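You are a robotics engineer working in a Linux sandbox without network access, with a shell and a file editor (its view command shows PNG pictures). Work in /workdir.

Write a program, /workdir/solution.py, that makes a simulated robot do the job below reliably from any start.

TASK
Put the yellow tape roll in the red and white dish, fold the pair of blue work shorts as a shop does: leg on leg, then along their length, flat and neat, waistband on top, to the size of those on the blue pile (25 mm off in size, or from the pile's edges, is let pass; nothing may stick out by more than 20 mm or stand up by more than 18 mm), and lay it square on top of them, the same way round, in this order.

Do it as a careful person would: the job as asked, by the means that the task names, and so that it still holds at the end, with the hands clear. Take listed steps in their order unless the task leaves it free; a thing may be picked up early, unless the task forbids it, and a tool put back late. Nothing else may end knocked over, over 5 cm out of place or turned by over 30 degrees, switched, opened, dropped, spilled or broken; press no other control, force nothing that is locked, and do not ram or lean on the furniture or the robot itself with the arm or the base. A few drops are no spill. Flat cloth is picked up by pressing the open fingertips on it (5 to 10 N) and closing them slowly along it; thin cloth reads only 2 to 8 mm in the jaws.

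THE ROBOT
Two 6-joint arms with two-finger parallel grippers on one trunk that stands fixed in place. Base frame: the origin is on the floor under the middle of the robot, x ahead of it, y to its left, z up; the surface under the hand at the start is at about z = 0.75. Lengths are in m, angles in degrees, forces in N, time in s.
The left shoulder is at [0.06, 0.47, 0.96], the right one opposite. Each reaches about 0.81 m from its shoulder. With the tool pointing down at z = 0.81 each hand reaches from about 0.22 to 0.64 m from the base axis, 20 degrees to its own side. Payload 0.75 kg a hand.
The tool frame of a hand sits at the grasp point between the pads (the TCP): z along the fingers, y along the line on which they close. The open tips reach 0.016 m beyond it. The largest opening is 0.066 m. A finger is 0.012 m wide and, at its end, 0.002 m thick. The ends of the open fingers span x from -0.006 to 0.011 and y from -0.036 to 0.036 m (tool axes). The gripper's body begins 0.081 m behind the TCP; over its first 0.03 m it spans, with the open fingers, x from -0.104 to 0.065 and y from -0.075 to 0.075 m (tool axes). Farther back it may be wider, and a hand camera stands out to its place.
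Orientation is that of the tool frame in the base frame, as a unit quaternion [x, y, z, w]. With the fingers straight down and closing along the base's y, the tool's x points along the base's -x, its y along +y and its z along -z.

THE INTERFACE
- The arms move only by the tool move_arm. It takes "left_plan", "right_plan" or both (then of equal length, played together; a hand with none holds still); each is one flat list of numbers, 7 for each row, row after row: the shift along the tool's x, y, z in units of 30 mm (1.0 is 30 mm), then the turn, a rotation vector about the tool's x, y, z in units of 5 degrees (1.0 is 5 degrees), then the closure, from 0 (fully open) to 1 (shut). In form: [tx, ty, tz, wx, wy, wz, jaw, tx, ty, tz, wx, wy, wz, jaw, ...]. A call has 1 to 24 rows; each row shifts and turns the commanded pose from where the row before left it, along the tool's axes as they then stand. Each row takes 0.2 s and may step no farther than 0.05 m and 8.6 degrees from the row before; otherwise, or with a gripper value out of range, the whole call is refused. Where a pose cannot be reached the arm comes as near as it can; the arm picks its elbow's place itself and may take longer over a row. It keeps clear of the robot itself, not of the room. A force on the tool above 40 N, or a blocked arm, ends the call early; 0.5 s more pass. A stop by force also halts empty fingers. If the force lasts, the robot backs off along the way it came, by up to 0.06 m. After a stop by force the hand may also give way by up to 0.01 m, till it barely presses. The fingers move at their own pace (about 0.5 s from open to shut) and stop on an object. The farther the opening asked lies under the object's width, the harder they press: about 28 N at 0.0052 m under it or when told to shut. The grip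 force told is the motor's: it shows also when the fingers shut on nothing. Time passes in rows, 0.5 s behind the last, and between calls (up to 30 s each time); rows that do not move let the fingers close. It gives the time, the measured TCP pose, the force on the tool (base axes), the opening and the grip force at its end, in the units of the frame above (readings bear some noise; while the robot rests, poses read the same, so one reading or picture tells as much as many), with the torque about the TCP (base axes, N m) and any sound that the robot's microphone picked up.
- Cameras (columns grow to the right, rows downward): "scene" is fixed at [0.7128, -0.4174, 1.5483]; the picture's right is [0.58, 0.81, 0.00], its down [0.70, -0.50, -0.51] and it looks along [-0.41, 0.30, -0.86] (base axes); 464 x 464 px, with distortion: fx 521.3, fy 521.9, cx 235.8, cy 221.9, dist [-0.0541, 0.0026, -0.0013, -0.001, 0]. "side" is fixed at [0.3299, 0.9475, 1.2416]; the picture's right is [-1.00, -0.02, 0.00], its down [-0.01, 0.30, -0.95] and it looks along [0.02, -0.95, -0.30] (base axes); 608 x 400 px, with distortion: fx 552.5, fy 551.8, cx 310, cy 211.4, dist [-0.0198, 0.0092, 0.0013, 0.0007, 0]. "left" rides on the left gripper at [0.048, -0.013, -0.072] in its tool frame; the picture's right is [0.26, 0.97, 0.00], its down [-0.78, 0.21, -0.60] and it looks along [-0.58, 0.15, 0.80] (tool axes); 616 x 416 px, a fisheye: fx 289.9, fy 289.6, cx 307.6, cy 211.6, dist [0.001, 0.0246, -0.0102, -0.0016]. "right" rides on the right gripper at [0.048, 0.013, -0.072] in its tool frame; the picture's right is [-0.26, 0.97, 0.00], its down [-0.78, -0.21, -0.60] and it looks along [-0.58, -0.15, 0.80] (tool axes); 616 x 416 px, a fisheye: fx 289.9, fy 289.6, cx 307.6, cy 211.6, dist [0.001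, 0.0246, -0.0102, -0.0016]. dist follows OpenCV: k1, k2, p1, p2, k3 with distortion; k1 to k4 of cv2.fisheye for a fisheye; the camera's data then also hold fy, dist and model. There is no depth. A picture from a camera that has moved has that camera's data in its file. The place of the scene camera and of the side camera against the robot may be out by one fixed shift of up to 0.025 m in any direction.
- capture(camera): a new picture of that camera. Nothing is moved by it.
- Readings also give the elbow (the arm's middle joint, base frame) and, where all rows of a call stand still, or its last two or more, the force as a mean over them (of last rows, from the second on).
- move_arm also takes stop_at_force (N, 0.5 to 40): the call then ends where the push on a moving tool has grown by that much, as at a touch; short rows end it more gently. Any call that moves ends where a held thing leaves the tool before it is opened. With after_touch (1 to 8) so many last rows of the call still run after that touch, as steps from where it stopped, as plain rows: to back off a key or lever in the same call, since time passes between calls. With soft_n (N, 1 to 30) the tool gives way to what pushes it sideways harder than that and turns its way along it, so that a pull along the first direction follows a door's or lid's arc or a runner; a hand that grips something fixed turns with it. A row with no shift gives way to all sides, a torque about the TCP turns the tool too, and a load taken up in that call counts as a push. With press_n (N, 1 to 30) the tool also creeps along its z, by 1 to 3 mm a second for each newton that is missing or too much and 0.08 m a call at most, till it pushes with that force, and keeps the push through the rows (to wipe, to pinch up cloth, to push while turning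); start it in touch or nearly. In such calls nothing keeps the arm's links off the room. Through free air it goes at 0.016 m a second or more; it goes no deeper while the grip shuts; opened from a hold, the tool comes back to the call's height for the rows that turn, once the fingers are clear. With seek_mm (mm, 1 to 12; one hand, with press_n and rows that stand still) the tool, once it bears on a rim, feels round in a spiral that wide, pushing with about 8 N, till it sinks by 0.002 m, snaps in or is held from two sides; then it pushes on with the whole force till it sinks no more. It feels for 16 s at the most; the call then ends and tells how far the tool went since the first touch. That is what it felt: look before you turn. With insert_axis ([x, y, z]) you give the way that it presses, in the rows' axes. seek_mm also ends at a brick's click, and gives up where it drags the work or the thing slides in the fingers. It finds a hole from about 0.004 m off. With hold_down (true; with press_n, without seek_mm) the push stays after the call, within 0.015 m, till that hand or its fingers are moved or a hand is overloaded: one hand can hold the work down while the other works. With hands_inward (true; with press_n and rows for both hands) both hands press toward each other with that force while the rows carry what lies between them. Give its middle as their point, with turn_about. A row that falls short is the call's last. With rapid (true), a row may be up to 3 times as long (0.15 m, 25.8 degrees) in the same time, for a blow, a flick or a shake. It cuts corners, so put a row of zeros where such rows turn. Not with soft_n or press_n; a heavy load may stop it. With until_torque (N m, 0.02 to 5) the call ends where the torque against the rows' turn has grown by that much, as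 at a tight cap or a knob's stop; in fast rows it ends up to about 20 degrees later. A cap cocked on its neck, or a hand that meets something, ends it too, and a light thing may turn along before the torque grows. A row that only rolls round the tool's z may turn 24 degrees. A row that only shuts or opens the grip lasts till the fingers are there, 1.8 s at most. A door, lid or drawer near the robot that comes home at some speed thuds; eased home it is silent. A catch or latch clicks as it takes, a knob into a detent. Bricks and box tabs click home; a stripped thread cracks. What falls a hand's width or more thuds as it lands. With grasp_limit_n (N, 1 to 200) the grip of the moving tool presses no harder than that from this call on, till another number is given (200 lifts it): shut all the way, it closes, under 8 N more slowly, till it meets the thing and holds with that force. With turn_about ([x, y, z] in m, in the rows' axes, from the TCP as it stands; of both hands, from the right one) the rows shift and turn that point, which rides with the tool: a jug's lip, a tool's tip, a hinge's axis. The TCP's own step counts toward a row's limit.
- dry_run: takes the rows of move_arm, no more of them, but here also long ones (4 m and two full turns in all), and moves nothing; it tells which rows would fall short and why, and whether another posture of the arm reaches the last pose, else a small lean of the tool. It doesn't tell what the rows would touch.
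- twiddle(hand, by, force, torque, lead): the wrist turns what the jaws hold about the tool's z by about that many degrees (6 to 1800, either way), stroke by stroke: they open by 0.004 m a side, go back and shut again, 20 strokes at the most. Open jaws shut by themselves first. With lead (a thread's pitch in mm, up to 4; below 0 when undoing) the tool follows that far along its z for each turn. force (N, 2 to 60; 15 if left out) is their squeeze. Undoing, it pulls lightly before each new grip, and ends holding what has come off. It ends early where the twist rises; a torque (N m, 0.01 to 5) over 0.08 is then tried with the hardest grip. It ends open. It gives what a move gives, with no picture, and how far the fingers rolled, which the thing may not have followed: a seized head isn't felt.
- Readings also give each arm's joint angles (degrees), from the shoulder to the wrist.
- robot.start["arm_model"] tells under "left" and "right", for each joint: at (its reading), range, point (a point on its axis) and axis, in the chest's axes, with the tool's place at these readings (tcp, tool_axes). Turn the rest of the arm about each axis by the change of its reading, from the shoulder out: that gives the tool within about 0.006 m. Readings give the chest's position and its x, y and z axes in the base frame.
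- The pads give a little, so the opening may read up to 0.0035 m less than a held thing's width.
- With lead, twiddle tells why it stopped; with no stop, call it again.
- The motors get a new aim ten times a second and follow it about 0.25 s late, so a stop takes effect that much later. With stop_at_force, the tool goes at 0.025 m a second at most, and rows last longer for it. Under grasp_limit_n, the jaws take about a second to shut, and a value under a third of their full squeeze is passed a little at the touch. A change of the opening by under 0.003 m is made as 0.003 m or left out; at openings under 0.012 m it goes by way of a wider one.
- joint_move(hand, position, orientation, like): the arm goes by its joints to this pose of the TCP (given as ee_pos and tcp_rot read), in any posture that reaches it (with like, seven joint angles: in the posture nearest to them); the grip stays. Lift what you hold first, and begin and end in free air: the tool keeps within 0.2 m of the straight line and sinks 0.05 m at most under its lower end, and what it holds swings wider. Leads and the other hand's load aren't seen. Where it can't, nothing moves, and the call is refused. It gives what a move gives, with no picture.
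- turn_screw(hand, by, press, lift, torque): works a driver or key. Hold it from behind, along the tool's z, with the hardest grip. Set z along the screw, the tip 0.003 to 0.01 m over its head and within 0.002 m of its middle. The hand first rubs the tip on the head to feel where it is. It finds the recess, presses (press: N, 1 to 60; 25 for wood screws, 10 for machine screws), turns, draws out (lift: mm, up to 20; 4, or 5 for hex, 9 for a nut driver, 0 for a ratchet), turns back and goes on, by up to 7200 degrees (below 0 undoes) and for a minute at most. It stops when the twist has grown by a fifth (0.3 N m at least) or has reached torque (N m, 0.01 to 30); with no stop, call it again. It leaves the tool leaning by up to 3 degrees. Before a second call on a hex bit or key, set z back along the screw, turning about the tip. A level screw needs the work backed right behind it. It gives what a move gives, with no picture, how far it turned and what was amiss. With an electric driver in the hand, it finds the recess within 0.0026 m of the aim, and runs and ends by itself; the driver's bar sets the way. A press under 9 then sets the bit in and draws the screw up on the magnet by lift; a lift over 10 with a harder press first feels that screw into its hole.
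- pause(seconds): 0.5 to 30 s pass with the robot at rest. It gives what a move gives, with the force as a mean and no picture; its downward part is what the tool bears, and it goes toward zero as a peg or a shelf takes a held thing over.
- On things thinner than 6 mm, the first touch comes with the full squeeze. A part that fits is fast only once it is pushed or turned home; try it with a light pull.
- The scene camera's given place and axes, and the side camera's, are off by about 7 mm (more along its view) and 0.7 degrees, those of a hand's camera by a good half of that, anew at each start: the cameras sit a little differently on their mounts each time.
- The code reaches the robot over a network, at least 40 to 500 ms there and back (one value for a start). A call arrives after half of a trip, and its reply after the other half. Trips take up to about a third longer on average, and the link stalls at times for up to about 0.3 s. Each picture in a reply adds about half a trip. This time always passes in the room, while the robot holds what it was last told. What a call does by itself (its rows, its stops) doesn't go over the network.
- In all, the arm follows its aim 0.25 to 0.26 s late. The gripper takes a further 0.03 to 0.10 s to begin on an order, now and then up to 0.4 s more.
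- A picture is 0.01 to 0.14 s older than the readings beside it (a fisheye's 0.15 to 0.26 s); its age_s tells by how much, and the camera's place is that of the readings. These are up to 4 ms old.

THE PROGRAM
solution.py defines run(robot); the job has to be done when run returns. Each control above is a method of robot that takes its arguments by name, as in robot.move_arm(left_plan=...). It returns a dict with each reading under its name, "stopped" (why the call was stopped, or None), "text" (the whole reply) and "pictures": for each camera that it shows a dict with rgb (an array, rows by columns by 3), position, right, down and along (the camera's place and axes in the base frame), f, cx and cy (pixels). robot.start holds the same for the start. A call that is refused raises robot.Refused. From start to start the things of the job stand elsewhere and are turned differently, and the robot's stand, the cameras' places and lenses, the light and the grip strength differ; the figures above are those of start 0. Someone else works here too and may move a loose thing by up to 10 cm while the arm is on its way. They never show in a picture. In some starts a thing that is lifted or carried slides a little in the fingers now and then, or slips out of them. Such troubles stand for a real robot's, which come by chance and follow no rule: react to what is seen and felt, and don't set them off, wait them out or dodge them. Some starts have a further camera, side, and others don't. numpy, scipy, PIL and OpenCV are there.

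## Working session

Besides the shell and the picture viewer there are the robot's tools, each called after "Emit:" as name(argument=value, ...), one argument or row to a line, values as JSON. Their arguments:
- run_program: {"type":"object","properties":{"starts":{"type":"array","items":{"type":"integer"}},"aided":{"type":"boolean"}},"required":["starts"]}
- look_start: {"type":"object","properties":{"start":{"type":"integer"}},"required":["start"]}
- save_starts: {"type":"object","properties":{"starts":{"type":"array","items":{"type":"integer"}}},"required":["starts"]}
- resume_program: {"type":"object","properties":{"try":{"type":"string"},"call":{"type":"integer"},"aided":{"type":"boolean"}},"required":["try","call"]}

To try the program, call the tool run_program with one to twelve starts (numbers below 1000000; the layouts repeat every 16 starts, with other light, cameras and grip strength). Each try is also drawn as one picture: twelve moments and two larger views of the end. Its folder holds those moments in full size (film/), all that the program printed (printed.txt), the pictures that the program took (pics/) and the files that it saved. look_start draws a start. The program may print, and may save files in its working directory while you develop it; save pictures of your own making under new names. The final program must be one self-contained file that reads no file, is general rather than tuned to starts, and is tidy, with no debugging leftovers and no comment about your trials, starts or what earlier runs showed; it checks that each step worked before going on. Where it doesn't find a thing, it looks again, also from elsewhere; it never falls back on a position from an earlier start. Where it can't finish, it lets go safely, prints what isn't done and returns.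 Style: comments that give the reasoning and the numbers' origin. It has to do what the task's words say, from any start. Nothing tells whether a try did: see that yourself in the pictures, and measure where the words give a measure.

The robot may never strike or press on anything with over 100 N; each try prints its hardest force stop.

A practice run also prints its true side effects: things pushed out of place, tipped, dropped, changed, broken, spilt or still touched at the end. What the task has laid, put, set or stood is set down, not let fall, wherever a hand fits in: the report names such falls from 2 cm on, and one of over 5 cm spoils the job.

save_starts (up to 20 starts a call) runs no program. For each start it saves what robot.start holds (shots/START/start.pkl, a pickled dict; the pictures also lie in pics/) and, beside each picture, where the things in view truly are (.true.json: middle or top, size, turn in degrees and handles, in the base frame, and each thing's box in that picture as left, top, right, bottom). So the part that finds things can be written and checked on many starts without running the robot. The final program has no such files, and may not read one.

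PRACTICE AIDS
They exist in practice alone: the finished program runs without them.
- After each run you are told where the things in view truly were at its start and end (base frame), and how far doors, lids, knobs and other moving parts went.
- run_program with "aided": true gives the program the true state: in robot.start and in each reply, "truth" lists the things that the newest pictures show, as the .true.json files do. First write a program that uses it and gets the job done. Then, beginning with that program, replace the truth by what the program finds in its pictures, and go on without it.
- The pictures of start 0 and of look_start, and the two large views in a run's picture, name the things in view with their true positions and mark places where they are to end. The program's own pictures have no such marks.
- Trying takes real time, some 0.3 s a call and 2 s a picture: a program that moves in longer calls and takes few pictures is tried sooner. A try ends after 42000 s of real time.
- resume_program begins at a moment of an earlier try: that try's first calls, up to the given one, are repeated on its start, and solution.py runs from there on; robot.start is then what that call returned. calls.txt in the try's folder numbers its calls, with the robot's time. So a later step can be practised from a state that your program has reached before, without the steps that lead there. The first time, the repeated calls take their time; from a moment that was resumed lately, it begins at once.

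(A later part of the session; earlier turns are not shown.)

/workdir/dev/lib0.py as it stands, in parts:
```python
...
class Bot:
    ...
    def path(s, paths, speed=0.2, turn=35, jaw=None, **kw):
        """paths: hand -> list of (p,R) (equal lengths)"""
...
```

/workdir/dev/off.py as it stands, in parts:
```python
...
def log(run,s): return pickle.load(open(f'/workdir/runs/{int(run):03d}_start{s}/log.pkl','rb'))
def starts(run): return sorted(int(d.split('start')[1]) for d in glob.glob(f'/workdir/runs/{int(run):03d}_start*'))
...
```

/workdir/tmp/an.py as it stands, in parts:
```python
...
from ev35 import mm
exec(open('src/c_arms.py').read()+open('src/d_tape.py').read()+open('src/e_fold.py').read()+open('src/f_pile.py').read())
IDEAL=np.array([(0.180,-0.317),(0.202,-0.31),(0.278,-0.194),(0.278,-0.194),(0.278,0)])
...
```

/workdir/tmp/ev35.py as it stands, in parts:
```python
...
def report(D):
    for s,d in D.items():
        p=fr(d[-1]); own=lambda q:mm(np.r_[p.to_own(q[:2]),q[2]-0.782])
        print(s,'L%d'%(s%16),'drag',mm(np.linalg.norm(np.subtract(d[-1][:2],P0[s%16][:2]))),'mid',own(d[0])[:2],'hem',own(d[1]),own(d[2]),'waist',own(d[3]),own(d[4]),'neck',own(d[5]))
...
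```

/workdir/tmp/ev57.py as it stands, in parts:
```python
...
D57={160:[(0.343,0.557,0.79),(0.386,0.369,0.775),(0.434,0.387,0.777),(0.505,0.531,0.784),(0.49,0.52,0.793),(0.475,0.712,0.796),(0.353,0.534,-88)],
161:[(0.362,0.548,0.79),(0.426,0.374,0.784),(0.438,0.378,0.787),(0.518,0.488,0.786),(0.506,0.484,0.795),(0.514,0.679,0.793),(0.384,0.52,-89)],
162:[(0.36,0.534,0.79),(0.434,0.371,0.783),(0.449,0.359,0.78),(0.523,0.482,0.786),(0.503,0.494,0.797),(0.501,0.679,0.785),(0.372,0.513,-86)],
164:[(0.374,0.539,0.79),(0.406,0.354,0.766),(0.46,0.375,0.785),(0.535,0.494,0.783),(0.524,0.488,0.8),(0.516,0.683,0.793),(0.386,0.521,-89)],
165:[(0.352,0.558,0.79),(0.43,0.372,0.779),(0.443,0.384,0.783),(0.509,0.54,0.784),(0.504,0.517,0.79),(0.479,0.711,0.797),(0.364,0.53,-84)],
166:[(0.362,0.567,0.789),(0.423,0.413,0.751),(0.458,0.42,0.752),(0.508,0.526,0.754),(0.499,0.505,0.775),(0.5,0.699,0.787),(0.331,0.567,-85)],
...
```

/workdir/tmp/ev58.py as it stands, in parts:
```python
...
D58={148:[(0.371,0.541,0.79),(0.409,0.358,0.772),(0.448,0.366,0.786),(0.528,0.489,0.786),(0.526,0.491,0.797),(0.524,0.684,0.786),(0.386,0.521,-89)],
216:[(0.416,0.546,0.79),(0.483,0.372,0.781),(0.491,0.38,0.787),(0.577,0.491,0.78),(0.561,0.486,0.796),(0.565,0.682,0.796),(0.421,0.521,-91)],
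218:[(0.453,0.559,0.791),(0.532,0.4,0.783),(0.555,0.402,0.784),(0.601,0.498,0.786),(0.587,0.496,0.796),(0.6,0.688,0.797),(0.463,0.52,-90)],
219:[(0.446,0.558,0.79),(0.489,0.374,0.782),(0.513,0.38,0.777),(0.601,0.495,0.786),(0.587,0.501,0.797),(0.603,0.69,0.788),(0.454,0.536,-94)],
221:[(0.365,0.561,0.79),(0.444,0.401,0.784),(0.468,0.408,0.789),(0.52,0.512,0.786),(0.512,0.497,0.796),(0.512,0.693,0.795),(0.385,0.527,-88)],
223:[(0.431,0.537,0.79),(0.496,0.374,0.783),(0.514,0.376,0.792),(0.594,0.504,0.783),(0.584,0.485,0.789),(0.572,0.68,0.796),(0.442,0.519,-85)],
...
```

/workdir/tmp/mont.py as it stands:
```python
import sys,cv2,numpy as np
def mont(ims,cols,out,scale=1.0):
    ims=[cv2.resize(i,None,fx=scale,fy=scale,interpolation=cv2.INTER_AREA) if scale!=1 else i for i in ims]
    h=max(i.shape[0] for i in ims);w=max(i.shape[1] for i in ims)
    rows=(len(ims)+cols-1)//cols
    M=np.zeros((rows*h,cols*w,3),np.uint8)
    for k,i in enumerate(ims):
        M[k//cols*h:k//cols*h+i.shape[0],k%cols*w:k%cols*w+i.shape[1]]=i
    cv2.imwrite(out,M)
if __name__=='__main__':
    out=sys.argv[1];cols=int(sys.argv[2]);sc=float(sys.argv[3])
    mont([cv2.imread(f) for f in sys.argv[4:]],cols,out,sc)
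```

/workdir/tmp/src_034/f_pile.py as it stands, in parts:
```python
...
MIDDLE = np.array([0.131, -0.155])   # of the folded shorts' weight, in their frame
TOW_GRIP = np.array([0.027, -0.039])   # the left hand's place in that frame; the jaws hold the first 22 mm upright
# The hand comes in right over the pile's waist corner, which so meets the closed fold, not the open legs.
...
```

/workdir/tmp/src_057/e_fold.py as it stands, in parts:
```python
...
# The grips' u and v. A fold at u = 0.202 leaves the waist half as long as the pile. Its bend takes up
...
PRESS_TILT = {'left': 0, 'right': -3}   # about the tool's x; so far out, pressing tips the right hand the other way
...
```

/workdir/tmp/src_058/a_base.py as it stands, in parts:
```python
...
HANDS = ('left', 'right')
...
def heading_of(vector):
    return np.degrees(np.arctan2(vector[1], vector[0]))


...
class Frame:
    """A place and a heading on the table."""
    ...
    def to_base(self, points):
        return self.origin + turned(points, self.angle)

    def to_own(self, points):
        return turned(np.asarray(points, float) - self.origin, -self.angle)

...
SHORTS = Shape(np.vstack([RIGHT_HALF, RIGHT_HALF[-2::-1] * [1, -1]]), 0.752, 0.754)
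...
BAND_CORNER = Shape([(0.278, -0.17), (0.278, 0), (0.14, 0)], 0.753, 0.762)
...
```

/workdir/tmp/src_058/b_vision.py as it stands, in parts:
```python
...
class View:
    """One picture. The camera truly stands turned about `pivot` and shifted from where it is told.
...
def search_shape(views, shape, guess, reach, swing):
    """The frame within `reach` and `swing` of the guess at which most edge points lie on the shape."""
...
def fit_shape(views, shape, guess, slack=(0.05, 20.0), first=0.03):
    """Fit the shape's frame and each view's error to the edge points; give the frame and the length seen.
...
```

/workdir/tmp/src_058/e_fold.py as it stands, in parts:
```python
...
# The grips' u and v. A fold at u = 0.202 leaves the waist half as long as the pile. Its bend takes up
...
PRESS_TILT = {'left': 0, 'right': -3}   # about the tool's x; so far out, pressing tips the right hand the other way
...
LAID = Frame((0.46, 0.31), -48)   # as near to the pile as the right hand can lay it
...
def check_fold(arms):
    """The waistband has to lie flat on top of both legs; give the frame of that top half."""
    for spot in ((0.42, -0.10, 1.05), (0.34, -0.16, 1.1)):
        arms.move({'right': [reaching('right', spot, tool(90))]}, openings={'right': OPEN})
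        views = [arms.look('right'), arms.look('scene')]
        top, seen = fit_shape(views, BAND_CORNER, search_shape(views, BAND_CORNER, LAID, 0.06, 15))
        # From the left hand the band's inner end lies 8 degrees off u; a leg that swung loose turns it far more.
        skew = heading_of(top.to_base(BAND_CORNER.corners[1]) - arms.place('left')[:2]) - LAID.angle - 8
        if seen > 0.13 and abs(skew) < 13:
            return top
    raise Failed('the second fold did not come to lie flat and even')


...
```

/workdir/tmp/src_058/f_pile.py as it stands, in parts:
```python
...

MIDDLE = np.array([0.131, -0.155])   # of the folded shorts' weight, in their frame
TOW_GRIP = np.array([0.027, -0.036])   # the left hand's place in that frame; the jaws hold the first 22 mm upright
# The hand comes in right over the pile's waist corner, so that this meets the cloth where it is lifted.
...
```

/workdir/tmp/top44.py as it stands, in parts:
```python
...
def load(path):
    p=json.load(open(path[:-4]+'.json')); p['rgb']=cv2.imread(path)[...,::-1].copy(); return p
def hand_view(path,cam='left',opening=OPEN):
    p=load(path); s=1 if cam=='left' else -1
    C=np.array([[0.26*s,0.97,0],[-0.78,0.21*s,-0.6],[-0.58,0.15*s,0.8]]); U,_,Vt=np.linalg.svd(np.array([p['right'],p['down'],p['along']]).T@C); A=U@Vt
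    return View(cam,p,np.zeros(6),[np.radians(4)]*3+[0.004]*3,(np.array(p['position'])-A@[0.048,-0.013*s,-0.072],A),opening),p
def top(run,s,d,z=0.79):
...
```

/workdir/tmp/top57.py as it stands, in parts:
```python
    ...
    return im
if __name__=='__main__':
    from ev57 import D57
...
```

View /workdir/tmp/m.png

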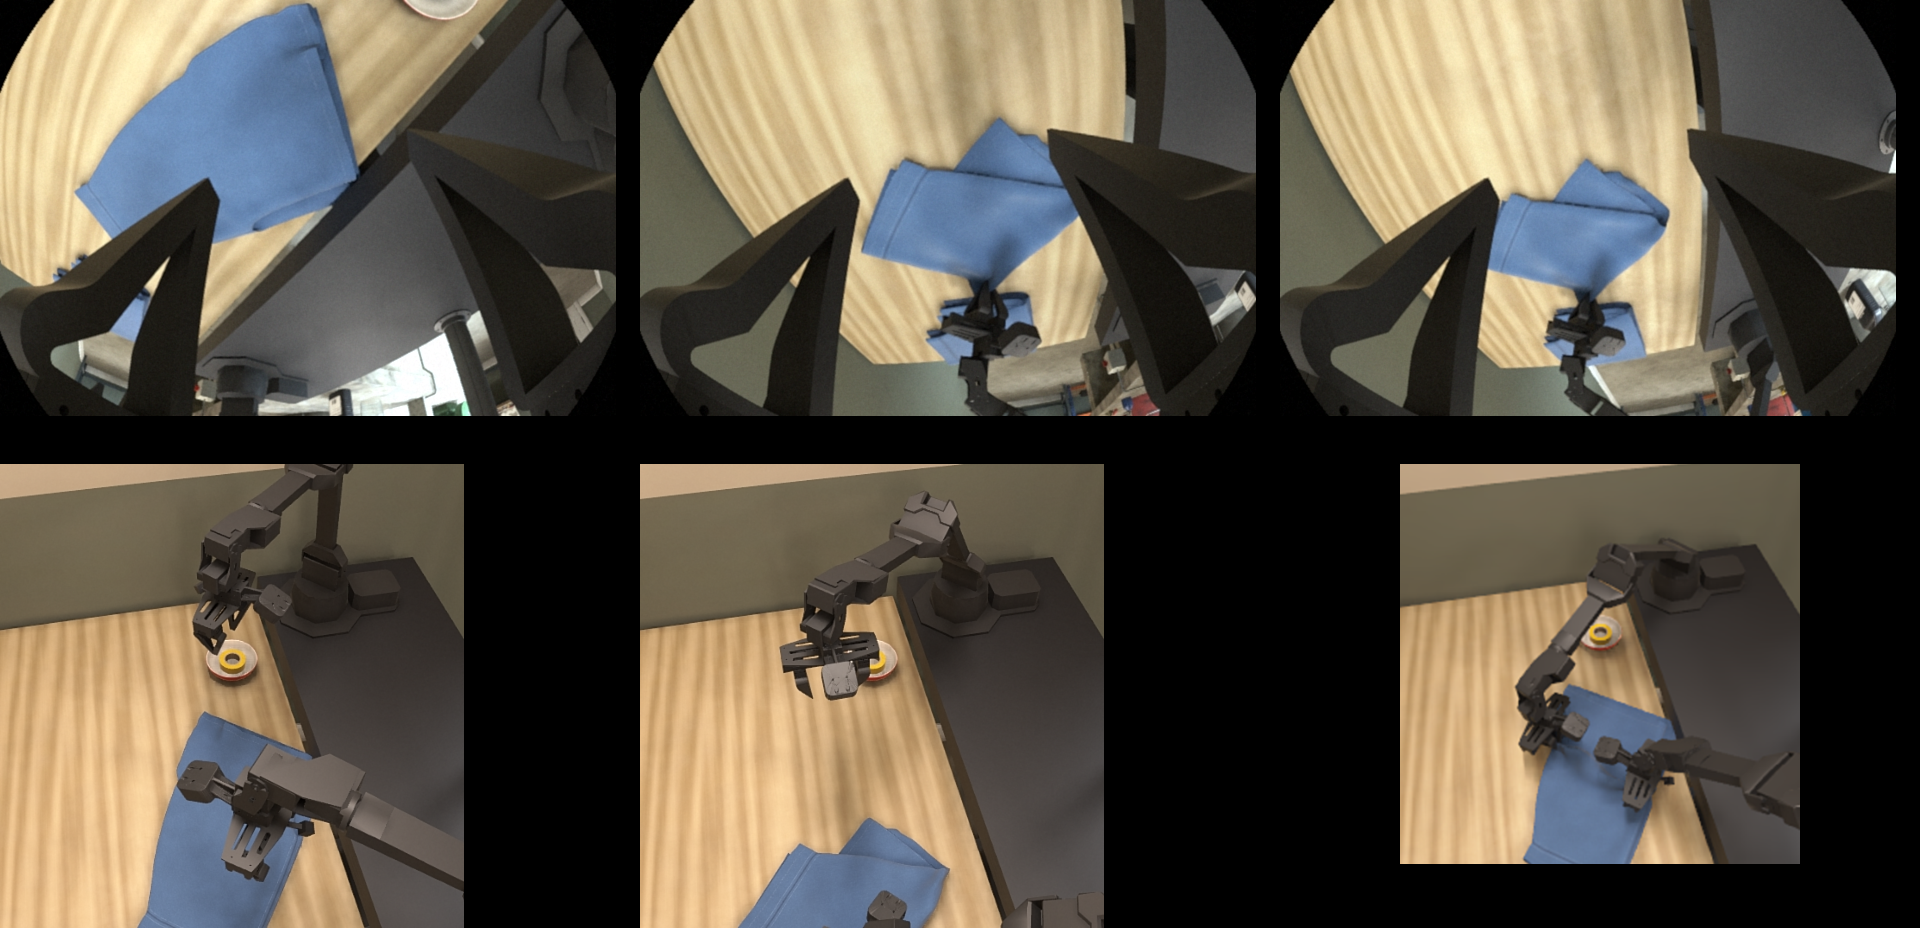

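```bash
cd /workdir; cat > tmp/g222.py <<'E'
import sys,glob; sys.path.insert(0,'dev'); sys.path.insert(0,'tmp')
from off import *
from mont import mont
from top44 import hand_view,load
exec(''.join(open('src/%s.py'%n).read() for n in ('c_arms','d_tape','e_fold','f_pile')))
from ev57 import D57
from ev58 import D58
from ev35 import fr
ims=[]
for run,D in ((58,D58),(57,D57)):
  for s in starts(run):
    d='runs/%03d_start%d/pics/'%(run,s); sc=sorted(glob.glob(d+'*scene.png'))
    k=[i for i,f in enumerate(sc)][-2 if s==222 else -1]
    p=load(sc[0] if load(sc[0]) else None)
    # scene camera levelled on the spread shorts, whose true place is known
    first=[f for f in sc if glob.glob(d+'%03d_left.png'%(int(f[-13:-10])-2))][0]
    v0=View('scene',load(first),np.zeros(6),[np.radians(0.8)]*3+[0.015]*3); fit_shape([v0],SHORTS,Frame((0.223,0.02),0),slack=(0.001,0.1))
    v=View('scene',load(sc[k]),v0.error,v0.doubt+1e-4)
    r,_=hand_view(d+'%03d_right.png'%(int(sc[k][-13:-10])-1),'right')
    vs=[r,v]; top,seen=fit_shape(vs,BAND_CORNER,search_shape(vs,BAND_CORNER,LAID,0.06,15))
    ncalls=len(open(d+'../calls.txt').read().split('\n'))
    print(run,s,'top angle %.1f seen %.2f'%(top.angle-LAID.angle,seen),'neck',np.round(LAID.to_own(top.to_base((0.278,0)))*1000),'pics between',int(sc[k][-13:-10])-int(sc[k-1][-13:-10]))
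E
timeout 200 python3 tmp/g222.py
```

```text
58 148 top angle 1.5 seen 0.26 neck [246.  33.] pics between 23
58 216 top angle 1.8 seen 0.28 neck [241. -12.] pics between 47
58 218 top angle 2.8 seen 0.26 neck [246.   2.] pics between 18
58 219 top angle 4.7 seen 0.31 neck [233.   4.] pics between 18
58 221 top angle 0.9 seen 0.31 neck [250. -11.] pics between 19
58 222 top angle 14.2 seen 0.31 neck [227.  21.] pics between 30
58 223 top angle 2.9 seen 0.28 neck [232. -27.] pics between 33
58 224 top angle -10.8 seen 0.31 neck [252. -47.] pics between 56
58 227 top angle -1.7 seen 0.23 neck [259.  -2.] pics between 27
58 229 top angle -0.5 seen 0.31 neck [234.   2.] pics between 37
58 230 top angle -3.4 seen 0.26 neck [262. -20.] pics between 21
58 231 top angle -0.8 seen 0.31 neck [247. -34.] pics between 18
57 160 top angle 6.9 seen 0.28 neck [233.  27.] pics between 24
57 161 top angle -2.2 seen 0.28 neck [256. -38.] pics between 20
57 162 top angle -4.5 seen 0.26 neck [270.  12.] pics between 33
57 164 top angle 5.4 seen 0.31 neck [234.  17.] pics between 18
57 165 top angle 6.7 seen 0.25 neck [220.  27.] pics between 37
57 166 top angle 2.8 seen 0.25 neck [240. -23.] pics between 20
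57 167 top angle 2.1 seen 0.31 neck [242.  -0.] pics between 24
57 168 top angle 1.3 seen 0.31 neck [253. -14.] pics between 18
57 169 top angle 0.0 seen 0.24 neck [251.  -5.] pics between 46
57 170 top angle -1.4 seen 0.27 neck [256. -13.] pics between 19
57 171 top angle 3.7 seen 0.25 neck [248.  -0.] pics between 18
57 172 top angle 1.9 seen 0.31 neck [247.   1.] pics between 18
```

```bash
cd /workdir; cat tmp/box2.py | head -30
```

```text
import sys,pickle,itertools; sys.path.insert(0,'dev')
from off import *
R=[r for r in pickle.load(open('tmp/box.pkl','rb')) if r['w']>0.005 and (r['run'],r['s']) not in ((29,79),(29,83),(29,92),(31,101),(29,87))]
for r in R: r['e']=r['rel']-((0.022,-0.044) if r['run']==29 else (0.024,-0.042))
rng=np.random.default_rng(0); N=200
na,nd=rng.normal(0,1.7,N),rng.normal(0,.003,N)
def boxes(a):
    out=[]
    for r in R:
        q=turned(r['pts'],-r['a']); B=[]
        for t in a+na:
            p=turned(q,t)+r['e']; B.append(np.r_[p.min(0),p.max(0)])
        out.append(B)
    return np.array(out)
D=np.array([r['d'] for r in R])[:,None]+nd; W=np.array([r['w'] for r in R])[:,None]; Bq=np.array([r['b'] for r in R])[:,None]+rng.normal(0,1.7,N)
ideal=np.array([0,-.317,.278,0])
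for a in (-1.9,0,1,2):
    B=boxes(a)
    for k,kb in ((0,0),(0.6,0),(0.6,0.001),(0.6,0.002)):
        best=None
        for u0 in np.arange(.016,.034,.002):
            for v0 in np.arange(-.046,-.026,.002):
                u=u0-k*(D-.246); v=v0+kb*(Bq-9)
                dev=B+np.stack([u,v,u,v],-1)-ideal
                m=np.abs(dev).max(2); c=((m>.02).mean()+(m>.025).mean())+(m>.015).mean()*.3
                if best is None or c<best[0]: best=(c,u0,v0,(m>.02).mean(),(m>.025).mean(),(np.abs(dev)>.02).mean((0,1)),dev.mean((0,1)),dev.std((0,1)),[(r['run'],r['s']) for r,x in zip(R,m) if (x>.02).mean()>.5])
        print('a',a,'k',k,kb,'u0 %.3f v0 %.3f  P>20 %.2f P>25 %.2f'%best[1:5],np.round(best[5]*100),np.round(best[6]*1000),np.round(best[7]*1000),best[8])
```

```bash
cd /workdir; cat > tmp/rp2.py <<'E'
import sys,re; sys.path.insert(0,'dev')
from off import *
exec(''.join(open('src/%s.py'%n).read() for n in ('c_arms','d_tape','e_fold','f_pile')))
mm=lambda a:np.round(np.array(a)*1000).astype(int).tolist()
for run in (55,56):
  for s in starts(run):
    L=log(run,s); st=[e[1] for e in L if e[0]=='strip'][-1]; S=Frame(st['origin'],st['angle'])
    out=[]
    for e in L:
        if e[0].startswith('cap right pinched'):
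            x=e[1]['state']; o=[o for o in e[1]['truth'] if o['name'].startswith('pair')]
            out.append('L%.1f R%.1f u %d %d'%(1000*x['left_gripper_width'],1000*x['right_gripper_width'],*[mm(S.to_own(x[h+'_ee_pos'][:2]))[0] for h in HANDS])+(' hem %d %d wst %d %d'%tuple(mm(S.to_own(c[:2]))[0] for c in o[0]['own_corners']) if o else ''))
    o=[o for e in L if e[0].startswith('cap right check_fold') for o in e[1]['truth'] if o['name'].startswith('pair')][0]
    w=np.mean(o['own_corners'][2:],0)[:2]; a=heading_of(np.array(o['neck'][:2])-w)-90-LAID.angle
    h=[mm(LAID.to_own(c[:2])) for c in o['own_corners'][:2]]
    print(run,s,'top %5.1f'%a,*h,' | '.join(out))
E
python3 tmp/rp2.py
```

```text
55 180 top  -3.5 [118, -296] [142, -306] L6.8 R8.2 u 203 224 hem 79 64 wst 465 464 | L6.8 R7.4 u 202 225 hem 104 94 wst 451 450
55 196 top  -1.0 [123, -313] [147, -312] L7.5 R8.7 u 206 224 hem 70 58 wst 462 455 | L7.5 R8.4 u 205 209 hem 57 47 wst 451 442 | L7.5 R7.2 u 203 221 hem 87 78 wst 445 435
55 212 top  -0.8 [113, -309] [148, -297] L6.4 R8.9 u 206 223 hem 70 57 wst 464 458 | L6.4 R6.7 u 204 218 hem 60 51 wst 458 451
55 228 top   1.4 [90, -271] [151, -306] L6.5 R8.0 u 203 219 hem 83 60 wst 464 460
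55 244 top   6.1 [106, -274] [169, -298] L7.7 R6.8 u 207 221 hem 62 40 wst 457 460
55 260 top   2.0 [91, -277] [151, -303] L6.9 R8.9 u 205 224 hem 67 46 wst 466 452 | L6.9 R7.3 u 203 216 hem 83 61 wst 457 443
55 276 top   7.5 [114, -318] [127, -308] L7.8 R6.7 u 208 221 hem 63 55 wst 470 461
55 292 top   2.6 [95, -268] [171, -299] L7.5 R7.5 u 202 219 hem 57 38 wst 475 462
55 308 top   5.9 [91, -262] [176, -300] L9.1 R7.2 u 209 223 hem 61 44 wst 470 462
55 324 top   3.3 [132, -308] [164, -292] L7.8 R7.5 u 204 220 hem 63 50 wst 469 465
55 340 top   6.7 [110, -275] [178, -294] L7.2 R6.7 u 207 218 hem 56 36 wst 468 457
55 356 top  -1.4 [103, -277] [140, -302] L6.6 R5.1 u 208 222 hem 70 54 wst 478 466 | L6.6 R11.4 u 207 216 hem 65 46 wst 462 447 | L6.6 R9.9 u 206 219 hem 71 53 wst 458 443
56 101 top   4.1 [84, -289] [144, -298] L6.4 R8.0 u 204 222 hem 68 48 wst 465 460
56 120 top  -4.2 [117, -309] [140, -311] L6.4 R8.4 u 207 221 hem 61 51 wst 467 453 | L6.4 R7.2 u 204 208 hem 65 58 wst 446 434
56 121 top  -1.4 [133, -293] [187, -296] L8.2 R8.0 u 208 222 hem 55 31 wst 457 446
56 122 top  -1.7 [148, -284] [194, -281] L6.5 R7.3 u 206 217 hem 35 17 wst 456 440
56 123 top  -3.1 [91, -264] [118, -272] L10.2 R8.2 u 207 219 hem 47 27 wst 461 450 | L9.9 R8.5 u 205 210 hem 57 39 wst 447 435 | L9.9 R6.8 u 204 213 hem 63 44 wst 448 435
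56 134 top   0.7 [118, -310] [159, -310] L6.5 R7.6 u 206 227 hem 78 60 wst 449 441
56 136 top  -1.4 [124, -288] [165, -306] L6.5 R7.2 u 206 213 hem 37 27 wst 461 450
56 141 top  -2.7 [92, -266] [167, -289] L6.3 R8.4 u 204 216 hem 34 16 wst 456 443 | L6.3 R7.0 u 203 226 hem 83 57 wst 457 444
56 159 top  -1.7 [81, -246] [153, -301] L7.7 R4.0 u 204 216 hem 56 14 wst 475 462 | L7.5 R8.6 u 203 217 hem 88 39 wst 471 458 | L7.5 R7.7 u 202 219 hem 96 55 wst 472 458
56 193 top  -9.9 [91, -276] [144, -318] L7.6 R8.5 u 206 217 hem 32 21 wst 463 447 | L7.3 R8.3 u 204 216 hem 52 41 wst 451 436 | L7.3 R7.8 u 202 208 hem 58 47 wst 445 429
56 202 top  -2.9 [122, -278] [189, -309] L10.9 R7.8 u 207 229 hem 63 43 wst 453 441
56 203 top  -1.0 [144, -296] [188, -290] L7.9 R7.8 u 205 219 hem 36 18 wst 455 445
```

```bash
cd /workdir; python3 - <<'E'
def sub(p,*pairs):
    t=open(p).read()
    for a,b in pairs:
        assert t.count(a)==1,(p,a,t.count(a))
        t=t.replace(a,b)
    open(p,'w').write(t)
sub('src/e_fold.py',("rolls on by another 6 mm","rolls on by another 5 mm"),("'right': (0.211, -0.25)","'right': (0.21, -0.25)"),("abs(skew) < 13","abs(skew) < 16"))
sub('src/f_pile.py',("np.array([0.131, -0.155])","np.array([0.131, -0.158])"),("np.array([0.027, -0.036])","np.array([0.027, -0.039])"))
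E
dev/build.sh; python3 dev/mock.py 0 2>&1 | grep -v "hands starts\|left platform" | cut -c1-160 | head -4; cp solution.py tmp/solution_059.py; rm -rf tmp/src_059; cp -r src tmp/src_059; diff tmp/solution_058.py solution.py
```

```text
Not done: laying them square on the pile. Reason: cloth shows beyond the edges of the pile.
0 197s; 
1022,1023c1022,1023
< # 3 mm more, and the end that is let go first rolls on by another 6 mm.
< FOLD_GRIPS = {'left': (0.205, -0.04), 'right': (0.211, -0.25)}
---
> # 3 mm more, and the end that is let go first rolls on by another 5 mm.
> FOLD_GRIPS = {'left': (0.205, -0.04), 'right': (0.21, -0.25)}
1101c1101
<         if seen > 0.13 and abs(skew) < 13:
---
>         if seen > 0.13 and abs(skew) < 16:
1132,1133c1132,1133
< MIDDLE = np.array([0.131, -0.155])   # of the folded shorts' weight, in their frame
< TOW_GRIP = np.array([0.027, -0.036])   # the left hand's place in that frame; the jaws hold the first 22 mm upright
---
> MIDDLE = np.array([0.131, -0.158])   # of the folded shorts' weight, in their frame
> TOW_GRIP = np.array([0.027, -0.039])   # the left hand's place in that frame; the jaws hold the first 22 mm upright
```

Emit:
run_program(
  starts=[245,246,247,248,249,250,251,252,253,254],
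)

```text
start 245: the program ran to its end; ended at 233 s after 183 calls; force stops 0; side effects: none; picture: runs/059_start245/film.png
truly, at the start (base frame, m): yellow tape roll middle [0.545, -0.309, 0.759], turned -59.0 degrees; pocket dish top [0.27, -0.401, 0.758], turned -105.0 degrees; pair of blue work shorts middle [0.461, 0.02, 0.753], its own corners (two of the hem, then the upper outer ends) [[0.223, 0.337, 0.756], [0.223, -0.297, 0.756], [0.703, -0.178, 0.757], [0.702, 0.214, 0.761]], the middle of its top edge [0.703, 0.02, 0.752], 100% lying open; red and white dish middle [0.27, -0.401, 0.767], turned -105.0 degrees
truly, at the end (base frame, m): yellow tape roll middle [0.261, -0.402, 0.767], turned -60.0 degrees; pocket dish top [0.27, -0.401, 0.758], turned -105.0 degrees; pair of blue work shorts middle [0.344, 0.549, 0.79], its own corners (two of the hem, then the upper outer ends) [[0.412, 0.372, 0.773], [0.43, 0.371, 0.787], [0.505, 0.508, 0.787], [0.494, 0.513, 0.799]], the middle of its top edge [0.475, 0.704, 0.786], 32% lying open; folded pair of blue work shorts middle [0.361, 0.532, 0.774], turned -83.0 degrees; folded pair of blue work shorts middle [0.359, 0.523, 0.758], turned -86.0 degrees
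The tape roll is in the dish and the shorts lie folded on the pile.

start 246: the program ran to its end; ended at 206 s after 166 calls; force stops 0; side effects: none; picture: runs/059_start246/film.png
truly, at the start (base frame, m): yellow tape roll middle [0.515, -0.305, 0.759], turned -96.0 degrees; pocket dish top [0.28, -0.403, 0.758], turned -98.0 degrees; pair of blue work shorts middle [0.461, 0.02, 0.753], its own corners (two of the hem, then the upper outer ends) [[0.223, 0.337, 0.756], [0.223, -0.297, 0.756], [0.703, -0.178, 0.757], [0.702, 0.215, 0.761]], the middle of its top edge [0.703, 0.02, 0.752], 100% lying open; red and white dish middle [0.28, -0.403, 0.767], turned -98.0 degrees
truly, at the end (base frame, m): yellow tape roll middle [0.27, -0.405, 0.767], turned -94.0 degrees; pocket dish top [0.28, -0.403, 0.758], turned -98.0 degrees; pair of blue work shorts middle [0.347, 0.567, 0.79], its own corners (two of the hem, then the upper outer ends) [[0.41, 0.4, 0.783], [0.423, 0.392, 0.784], [0.5, 0.497, 0.787], [0.488, 0.504, 0.798]], the middle of its top edge [0.501, 0.695, 0.785], 32% lying open; folded pair of blue work shorts middle [0.373, 0.54, 0.774], turned -89.0 degrees; folded pair of blue work shorts middle [0.367, 0.534, 0.758], turned -92.0 degrees
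The tape roll is in the dish and the shorts lie folded on the pile.

start 247: the program ran to its end; ended at 233 s after 173 calls; force stops 1, the hardest at 40 N; side effects: none; picture: runs/059_start247/film.png
truly, at the start (base frame, m): yellow tape roll middle [0.46, -0.39, 0.759], turned -86.0 degrees; pocket dish top [0.28, -0.411, 0.758], turned -102.0 degrees; pair of blue work shorts middle [0.461, 0.02, 0.753], its own corners (two of the hem, then the upper outer ends) [[0.223, 0.337, 0.756], [0.223, -0.297, 0.756], [0.703, -0.178, 0.757], [0.702, 0.214, 0.761]], the middle of its top edge [0.703, 0.02, 0.752], 100% lying open; red and white dish middle [0.28, -0.411, 0.767], turned -102.0 degrees
truly, at the end (base frame, m): yellow tape roll middle [0.273, -0.412, 0.767], turned -78.0 degrees; pocket dish top [0.28, -0.411, 0.758], turned -102.0 degrees; pair of blue work shorts middle [0.334, 0.574, 0.791], its own corners (two of the hem, then the upper outer ends) [[0.408, 0.4, 0.792], [0.419, 0.412, 0.793], [0.486, 0.522, 0.785], [0.478, 0.508, 0.792]], the middle of its top edge [0.482, 0.703, 0.795], 31% lying open; folded pair of blue work shorts middle [0.353, 0.547, 0.774], turned -89.0 degrees; folded pair of blue work shorts middle [0.347, 0.541, 0.758], turned -92.0 degrees
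The tape roll is in the dish and the shorts lie folded on the pile.

start 248: the program ran to its end; ended at 206 s after 161 calls; force stops 0; side effects: none; picture: runs/059_start248/film.png
truly, at the start (base frame, m): yellow tape roll middle [0.447, -0.381, 0.759], turned -121.0 degrees; pocket dish top [0.267, -0.413, 0.758], turned -102.0 degrees; pair of blue work shorts middle [0.461, 0.02, 0.753], its own corners (two of the hem, then the upper outer ends) [[0.223, 0.337, 0.756], [0.223, -0.297, 0.756], [0.703, -0.178, 0.757], [0.702, 0.215, 0.761]], the middle of its top edge [0.703, 0.02, 0.752], 100% lying open; red and white dish middle [0.267, -0.413, 0.767], turned -102.0 degrees
truly, at the end (base frame, m): yellow tape roll middle [0.257, -0.415, 0.767], turned -113.0 degrees; pocket dish top [0.267, -0.414, 0.758], turned -102.0 degrees; pair of blue work shorts middle [0.409, 0.541, 0.79], its own corners (two of the hem, then the upper outer ends) [[0.458, 0.357, 0.779], [0.483, 0.372, 0.788], [0.568, 0.487, 0.785], [0.559, 0.482, 0.795]], the middle of its top edge [0.562, 0.677, 0.794], 32% lying open; folded pair of blue work shorts middle [0.421, 0.521, 0.774], turned -91.0 degrees; folded pair of blue work shorts middle [0.416, 0.515, 0.758], turned -94.0 degrees
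The tape roll is in the dish and the shorts lie folded on the pile.

start 249: the program ran to its end; ended at 224 s after 164 calls; force stops 0; side effects: none; picture: runs/059_start249/film.png
truly, at the start (base frame, m): yellow tape roll middle [0.459, -0.309, 0.759], turned -74.0 degrees; pocket dish top [0.3, -0.409, 0.758], turned -96.0 degrees; pair of blue work shorts middle [0.461, 0.02, 0.753], its own corners (two of the hem, then the upper outer ends) [[0.223, 0.337, 0.756], [0.223, -0.297, 0.756], [0.703, -0.178, 0.757], [0.702, 0.214, 0.761]], the middle of its top edge [0.703, 0.02, 0.752], 100% lying open; red and white dish middle [0.3, -0.409, 0.767], turned -96.0 degrees
truly, at the end (base frame, m): yellow tape roll middle [0.291, -0.409, 0.767], turned -73.0 degrees; pocket dish top [0.3, -0.409, 0.758], turned -96.0 degrees; pair of blue work shorts middle [0.347, 0.564, 0.791], its own corners (two of the hem, then the upper outer ends) [[0.422, 0.402, 0.784], [0.448, 0.411, 0.774], [0.5, 0.501, 0.786], [0.487, 0.5, 0.798]], the middle of its top edge [0.494, 0.694, 0.79], 32% lying open; folded pair of blue work shorts middle [0.362, 0.539, 0.774], turned -89.0 degrees; folded pair of blue work shorts middle [0.356, 0.532, 0.758], turned -92.0 degrees
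The tape roll is in the dish and the shorts lie folded on the pile.

start 250: the program ran to its end; ended at 226 s after 174 calls; force stops 0; side effects: none; picture: runs/059_start250/film.png
truly, at the start (base frame, m): yellow tape roll middle [0.472, -0.366, 0.759], turned -118.0 degrees; pocket dish top [0.277, -0.418, 0.758], turned -84.0 degrees; pair of blue work shorts middle [0.461, 0.02, 0.753], its own corners (two of the hem, then the upper outer ends) [[0.223, 0.337, 0.756], [0.223, -0.297, 0.756], [0.703, -0.178, 0.757], [0.702, 0.214, 0.761]], the middle of its top edge [0.703, 0.02, 0.752], 100% lying open; red and white dish middle [0.277, -0.418, 0.767], turned -84.0 degrees
truly, at the end (base frame, m): yellow tape roll middle [0.269, -0.422, 0.767], turned -115.0 degrees; pocket dish top [0.277, -0.418, 0.758], turned -84.0 degrees; pair of blue work shorts middle [0.454, 0.552, 0.791], its own corners (two of the hem, then the upper outer ends) [[0.53, 0.392, 0.783], [0.552, 0.404, 0.786], [0.609, 0.485, 0.784], [0.591, 0.486, 0.797]], the middle of its top edge [0.6, 0.68, 0.791], 31% lying open; folded pair of blue work shorts middle [0.463, 0.52, 0.774], turned -90.0 degrees; folded pair of blue work shorts middle [0.457, 0.513, 0.758], turned -92.0 degrees
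The tape roll is in the dish and the shorts lie folded on the pile.

start 251: the program ran to its end; ended at 259 s after 176 calls; force stops 0; side effects: none; picture: runs/059_start251/film.png
truly, at the start (base frame, m): yellow tape roll middle [0.499, -0.321, 0.759], turned -73.0 degrees; pocket dish top [0.301, -0.389, 0.758], turned -126.0 degrees; pair of blue work shorts middle [0.461, 0.02, 0.753], its own corners (two of the hem, then the upper outer ends) [[0.223, 0.337, 0.756], [0.223, -0.297, 0.756], [0.703, -0.178, 0.757], [0.702, 0.215, 0.761]], the middle of its top edge [0.703, 0.02, 0.752], 100% lying open; red and white dish middle [0.301, -0.389, 0.767], turned -126.0 degrees
truly, at the end (base frame, m): yellow tape roll middle [0.299, -0.391, 0.767], turned -75.0 degrees; pocket dish top [0.301, -0.389, 0.758], turned -126.0 degrees; pair of blue work shorts middle [0.442, 0.564, 0.79], its own corners (two of the hem, then the upper outer ends) [[0.489, 0.391, 0.783], [0.51, 0.389, 0.788], [0.595, 0.49, 0.786], [0.584, 0.502, 0.799]], the middle of its top edge [0.605, 0.688, 0.787], 32% lying open; folded pair of blue work shorts middle [0.454, 0.536, 0.774], turned -94.0 degrees; folded pair of blue work shorts middle [0.448, 0.53, 0.758], turned -96.0 degrees; red and white dish middle [0.301, -0.389, 0.767], turned -126.0 degrees
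The tape roll is in the dish and the shorts lie folded on the pile.

start 252: the program ran to its end; ended at 230 s after 181 calls; force stops 0; side effects: none; picture: runs/059_start252/film.png
truly, at the start (base frame, m): yellow tape roll middle [0.495, -0.333, 0.759], turned -98.0 degrees; pocket dish top [0.279, -0.415, 0.758], turned -112.0 degrees; pair of blue work shorts middle [0.461, 0.02, 0.753], its own corners (two of the hem, then the upper outer ends) [[0.223, 0.337, 0.756], [0.223, -0.297, 0.756], [0.703, -0.178, 0.757], [0.702, 0.215, 0.761]], the middle of its top edge [0.703, 0.02, 0.752], 100% lying open; red and white dish middle [0.279, -0.415, 0.767], turned -112.0 degrees
truly, at the end (base frame, m): yellow tape roll middle [0.266, -0.417, 0.767], turned -102.0 degrees; pocket dish top [0.276, -0.415, 0.758], turned -114.0 degrees; pair of blue work shorts middle [0.36, 0.539, 0.79], its own corners (two of the hem, then the upper outer ends) [[0.43, 0.376, 0.787], [0.452, 0.382, 0.785], [0.52, 0.478, 0.787], [0.502, 0.476, 0.8]], the middle of its top edge [0.512, 0.67, 0.79], 31% lying open; folded pair of blue work shorts middle [0.376, 0.515, 0.774], turned -90.0 degrees; folded pair of blue work shorts middle [0.371, 0.509, 0.758], turned -93.0 degrees
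The tape roll is in the dish and the shorts lie folded on the pile.

start 253: the program ran to its end; ended at 229 s after 162 calls; force stops 0; side effects: none; picture: runs/059_start253/film.png
truly, at the start (base frame, m): yellow tape roll middle [0.482, -0.406, 0.759], turned -99.0 degrees; pocket dish top [0.315, -0.411, 0.758], turned -88.0 degrees; pair of blue work shorts middle [0.461, 0.02, 0.753], its own corners (two of the hem, then the upper outer ends) [[0.223, 0.337, 0.756], [0.223, -0.297, 0.756], [0.703, -0.178, 0.757], [0.702, 0.215, 0.761]], the middle of its top edge [0.703, 0.02, 0.752], 100% lying open; red and white dish middle [0.315, -0.411, 0.767], turned -88.0 degrees
truly, at the end (base frame, m): yellow tape roll middle [0.308, -0.414, 0.767], turned -94.0 degrees; pocket dish top [0.315, -0.411, 0.758], turned -88.0 degrees; pair of blue work shorts middle [0.367, 0.554, 0.79], its own corners (two of the hem, then the upper outer ends) [[0.44, 0.379, 0.784], [0.466, 0.404, 0.787], [0.518, 0.502, 0.785], [0.511, 0.484, 0.792]], the middle of its top edge [0.516, 0.68, 0.794], 32% lying open; folded pair of blue work shorts middle [0.385, 0.527, 0.774], turned -88.0 degrees; folded pair of blue work shorts middle [0.38, 0.521, 0.758], turned -91.0 degrees; red and white dish middle [0.315, -0.411, 0.767], turned -88.0 degrees
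The tape roll is in the dish and the shorts lie folded on the pile.

start 254: the program ran to its end; ended at 165 s after 118 calls; force stops 0; side effects: none; picture: runs/059_start254/film.png
truly, at the start (base frame, m): yellow tape roll middle [0.553, -0.302, 0.759], turned -74.0 degrees; pocket dish top [0.286, -0.391, 0.758], turned -97.0 degrees; pair of blue work shorts middle [0.461, 0.02, 0.753], its own corners (two of the hem, then the upper outer ends) [[0.223, 0.337, 0.756], [0.223, -0.297, 0.756], [0.703, -0.178, 0.757], [0.702, 0.215, 0.761]], the middle of its top edge [0.703, 0.02, 0.752], 100% lying open; red and white dish middle [0.286, -0.391, 0.767], turned -97.0 degrees
truly, at the end (base frame, m): yellow tape roll middle [0.282, -0.393, 0.767], turned -76.0 degrees; pocket dish top [0.286, -0.391, 0.758], turned -97.0 degrees; pair of blue work shorts middle [0.435, 0.168, 0.76], its own corners (two of the hem, then the upper outer ends) [[0.331, 0.048, 0.751], [0.38, -0.008, 0.754], [0.516, 0.029, 0.752], [0.498, 0.018, 0.765]], the middle of its top edge [0.631, 0.159, 0.772], 32% lying open; folded pair of blue work shorts middle [0.489, 0.53, 0.774], turned -84.0 degrees; folded pair of blue work shorts middle [0.485, 0.524, 0.758], turned -87.0 degrees; red and white dish middle [0.286, -0.391, 0.767], turned -97.0 degrees
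Not done: folding them along their length; laying them square on the pile. Reason: the second fold did not come to lie flat and even.
```

```bash
cd /workdir; cat > tmp/ev59.py <<'E'
import sys; sys.path.insert(0,'tmp')
from ev35 import *
D59={245:[(0.344,0.549,0.79),(0.412,0.372,0.773),(0.43,0.371,0.787),(0.505,0.508,0.787),(0.494,0.513,0.799),(0.475,0.704,0.786),(0.361,0.532,-83)],
246:[(0.347,0.567,0.79),(0.41,0.4,0.783),(0.423,0.392,0.784),(0.5,0.497,0.787),(0.488,0.504,0.798),(0.501,0.695,0.785),(0.373,0.54,-89)],
247:[(0.334,0.574,0.791),(0.408,0.4,0.792),(0.419,0.412,0.793),(0.486,0.522,0.785),(0.478,0.508,0.792),(0.482,0.703,0.795),(0.353,0.547,-89)],
248:[(0.409,0.541,0.79),(0.458,0.357,0.779),(0.483,0.372,0.788),(0.568,0.487,0.785),(0.559,0.482,0.795),(0.562,0.677,0.794),(0.421,0.521,-91)],
249:[(0.347,0.564,0.791),(0.422,0.402,0.784),(0.448,0.411,0.774),(0.5,0.501,0.786),(0.487,0.5,0.798),(0.494,0.694,0.79),(0.362,0.539,-89)],
250:[(0.454,0.552,0.791),(0.53,0.392,0.783),(0.552,0.404,0.786),(0.609,0.485,0.784),(0.591,0.486,0.797),(0.6,0.68,0.791),(0.463,0.52,-90)],
251:[(0.442,0.564,0.79),(0.489,0.391,0.783),(0.51,0.389,0.788),(0.595,0.49,0.786),(0.584,0.502,0.799),(0.605,0.688,0.787),(0.454,0.536,-94)],
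252:[(0.36,0.539,0.79),(0.43,0.376,0.787),(0.452,0.382,0.785),(0.52,0.478,0.787),(0.502,0.476,0.8),(0.512,0.67,0.79),(0.376,0.515,-90)],
253:[(0.367,0.554,0.79),(0.44,0.379,0.784),(0.466,0.404,0.787),(0.518,0.502,0.785),(0.511,0.484,0.792),(0.516,0.68,0.794),(0.385,0.527,-88)]}
if __name__=='__main__': report(D59)
E
python3 tmp/ev59.py; python3 - <<'E'
import sys; sys.path.insert(0,'tmp'); sys.path.insert(0,'dev')
from top57 import *
from ev59 import D59
mont([top(59,s,d) for s,d in D59.items()],5,'tmp/m.png',0.85)
E
ls runs/059_start254/pics | grep png | tr '\n' ' '; tail -42 runs/059_start254/calls.txt | tr '\n' ';'; echo; grep -v "move_arm$\|capture$\|pause$" runs/059_start247/calls.txt | head
```

```text
245 L5 drag 4 mid [124, -140] hem [170, -324, -9] [188, -327, 5] waist [279, -200, 5] [269, -194, 17] neck [273, -2, 4]
246 L6 drag 0 mid [113, -131] hem [174, -299, 1] [186, -307, 2] waist [265, -204, 5] [253, -197, 16] neck [270, -6, 3]
247 L7 drag 0 mid [120, -131] hem [191, -306, 10] [203, -295, 11] waist [272, -186, 3] [263, -200, 10] neck [271, -5, 13]
248 L8 drag 0 mid [127, -139] hem [179, -322, -3] [204, -306, 6] waist [287, -190, 3] [278, -195, 13] neck [277, 0, 12]
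249 L9 drag 0 mid [124, -133] hem [197, -297, 2] [223, -288, -8] waist [276, -199, 4] [263, -200, 16] neck [274, -6, 8]
250 L10 drag 0 mid [130, -126] hem [206, -286, 1] [228, -274, 4] waist [285, -194, 2] [267, -192, 15] neck [276, 2, 9]
251 L11 drag 0 mid [125, -131] hem [184, -301, 1] [205, -301, 6] waist [283, -195, 4] [271, -183, 17] neck [279, 4, 5]
252 L12 drag 0 mid [123, -134] hem [193, -298, 5] [215, -292, 3] waist [283, -196, 5] [265, -198, 18] neck [275, -3, 8]
253 L13 drag 0 mid [122, -131] hem [189, -308, 2] [216, -284, 5] waist [271, -188, 3] [263, -206, 10] neck [275, -10, 12]
000_left.png 000_right.png 000_scene.png 000_side.png 002_left.png 003_right.png 004_scene.png 006_right.png 007_right.png 009_right.png 011_right.png 019_right.png 025_right.png 026_right.png 028_left.png 029_right.png 030_scene.png 040_left.png 053_right.png 066_scene.png 099_left.png 101_left.png 102_right.png 103_scene.png 131_right.png 132_scene.png 134_right.png 135_scene.png 77 104.7 s move_arm;78 105.8 s move_arm;79 106.8 s move_arm;80 107.9 s move_arm;81 109.0 s move_arm;82 109.8 s move_arm;83 110.0 s capture;84 112.5 s move_arm;85 112.6 s capture;86 112.8 s capture;87 113.1 s capture;88 115.6 s move_arm;89 116.5 s move_arm;90 117.5 s move_arm;91 119.0 s move_arm;92 120.5 s move_arm;93 121.5 s move_arm;94 122.6 s move_arm;95 124.0 s move_arm;96 125.5 s move_arm;97 126.3 s move_arm;98 127.4 s move_arm;99 128.8 s move_arm;100 130.3 s move_arm;101 134.7 s move_arm;102 135.5 s move_arm;103 136.8 s move_arm;104 138.7 s move_arm;105 143.4 s move_arm;106 146.9 s move_arm;107 147.9 s move_arm;108 149.6 s move_arm;109 151.8 s move_arm;110 152.0 s capture;111 152.2 s capture;112 153.6 s move_arm;113 153.8 s capture;114 154.0 s capture;115 156.3 s move_arm;116 161.9 s move_arm;117 163.8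 s move_arm;118 164.7 s move_arm;
```

View /workdir/tmp/m.png

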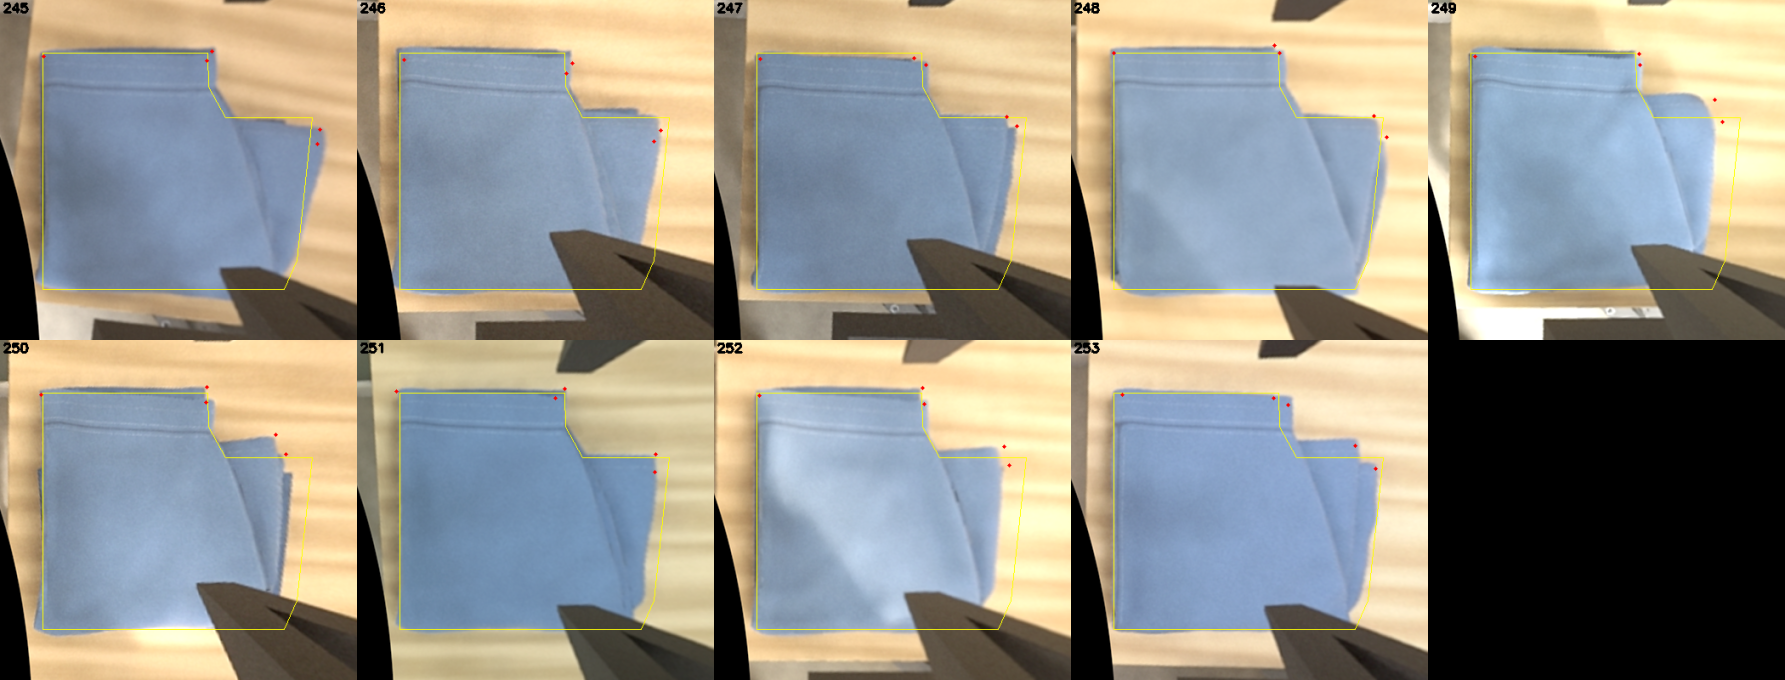

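```bash
cd /workdir; ls -d runs/* | awk -F'start' '{ if ($2%16==14) print $0}' | tail -12 | tr '\n' ' '; echo; python3 - <<'E'
import sys,glob; sys.path.insert(0,'tmp')
import cv2
from mont import mont
ims=[]
for d in ('runs/059_start254','runs/058_start222','runs/044_start174','runs/059_start250'):
    g=glob.glob(d+'/pics/*scene.png')
    if not g: continue
    sc=sorted(g)
    k=[f for f in sc if glob.glob(d+'/pics/%03d_right.png'%(int(f[-13:-10])-1)) and int(f[-13:-10])>70]
    for f in k[:2]:
        ims.append(cv2.imread(d+'/pics/%03d_right.png'%(int(f[-13:-10])-1)))
    ims.append(cv2.imread(d+'/pics/%03d_left.png'%(int(k[0][-13:-10])-2)))
mont(ims,3,'tmp/m.png',0.95)
E
sed -n '84,110p' runs/058_start222/calls.txt | awk '{printf "%s ",$2}'; echo;  sed -n '84,110p' runs/059_start254/calls.txt | awk '{printf "%s ",$2}'
```

```text
runs/027_start78 runs/028_start78 runs/029_start94 runs/030_start110 runs/031_start126 runs/032_start126 runs/034_start142 runs/034_start158 runs/034_start174 runs/035_start190 runs/058_start222 runs/059_start254 
113.4 113.8 114.1 116.7 117.6 118.6 119.8 121.2 122.3 123.1 124.0 125.5 127.0 127.9 128.9 130.4 131.9 134.7 135.6 137.4 139.0 143.8 147.5 148.6 150.3 152.3 152.5 
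112.5 112.6 112.8 113.1 115.6 116.5 117.5 119.0 120.5 121.5 122.6 124.0 125.5 126.3 127.4 128.8 130.3 134.7 135.5 136.8 138.7 143.4 146.9 147.9 149.6 151.8 152.0 
```

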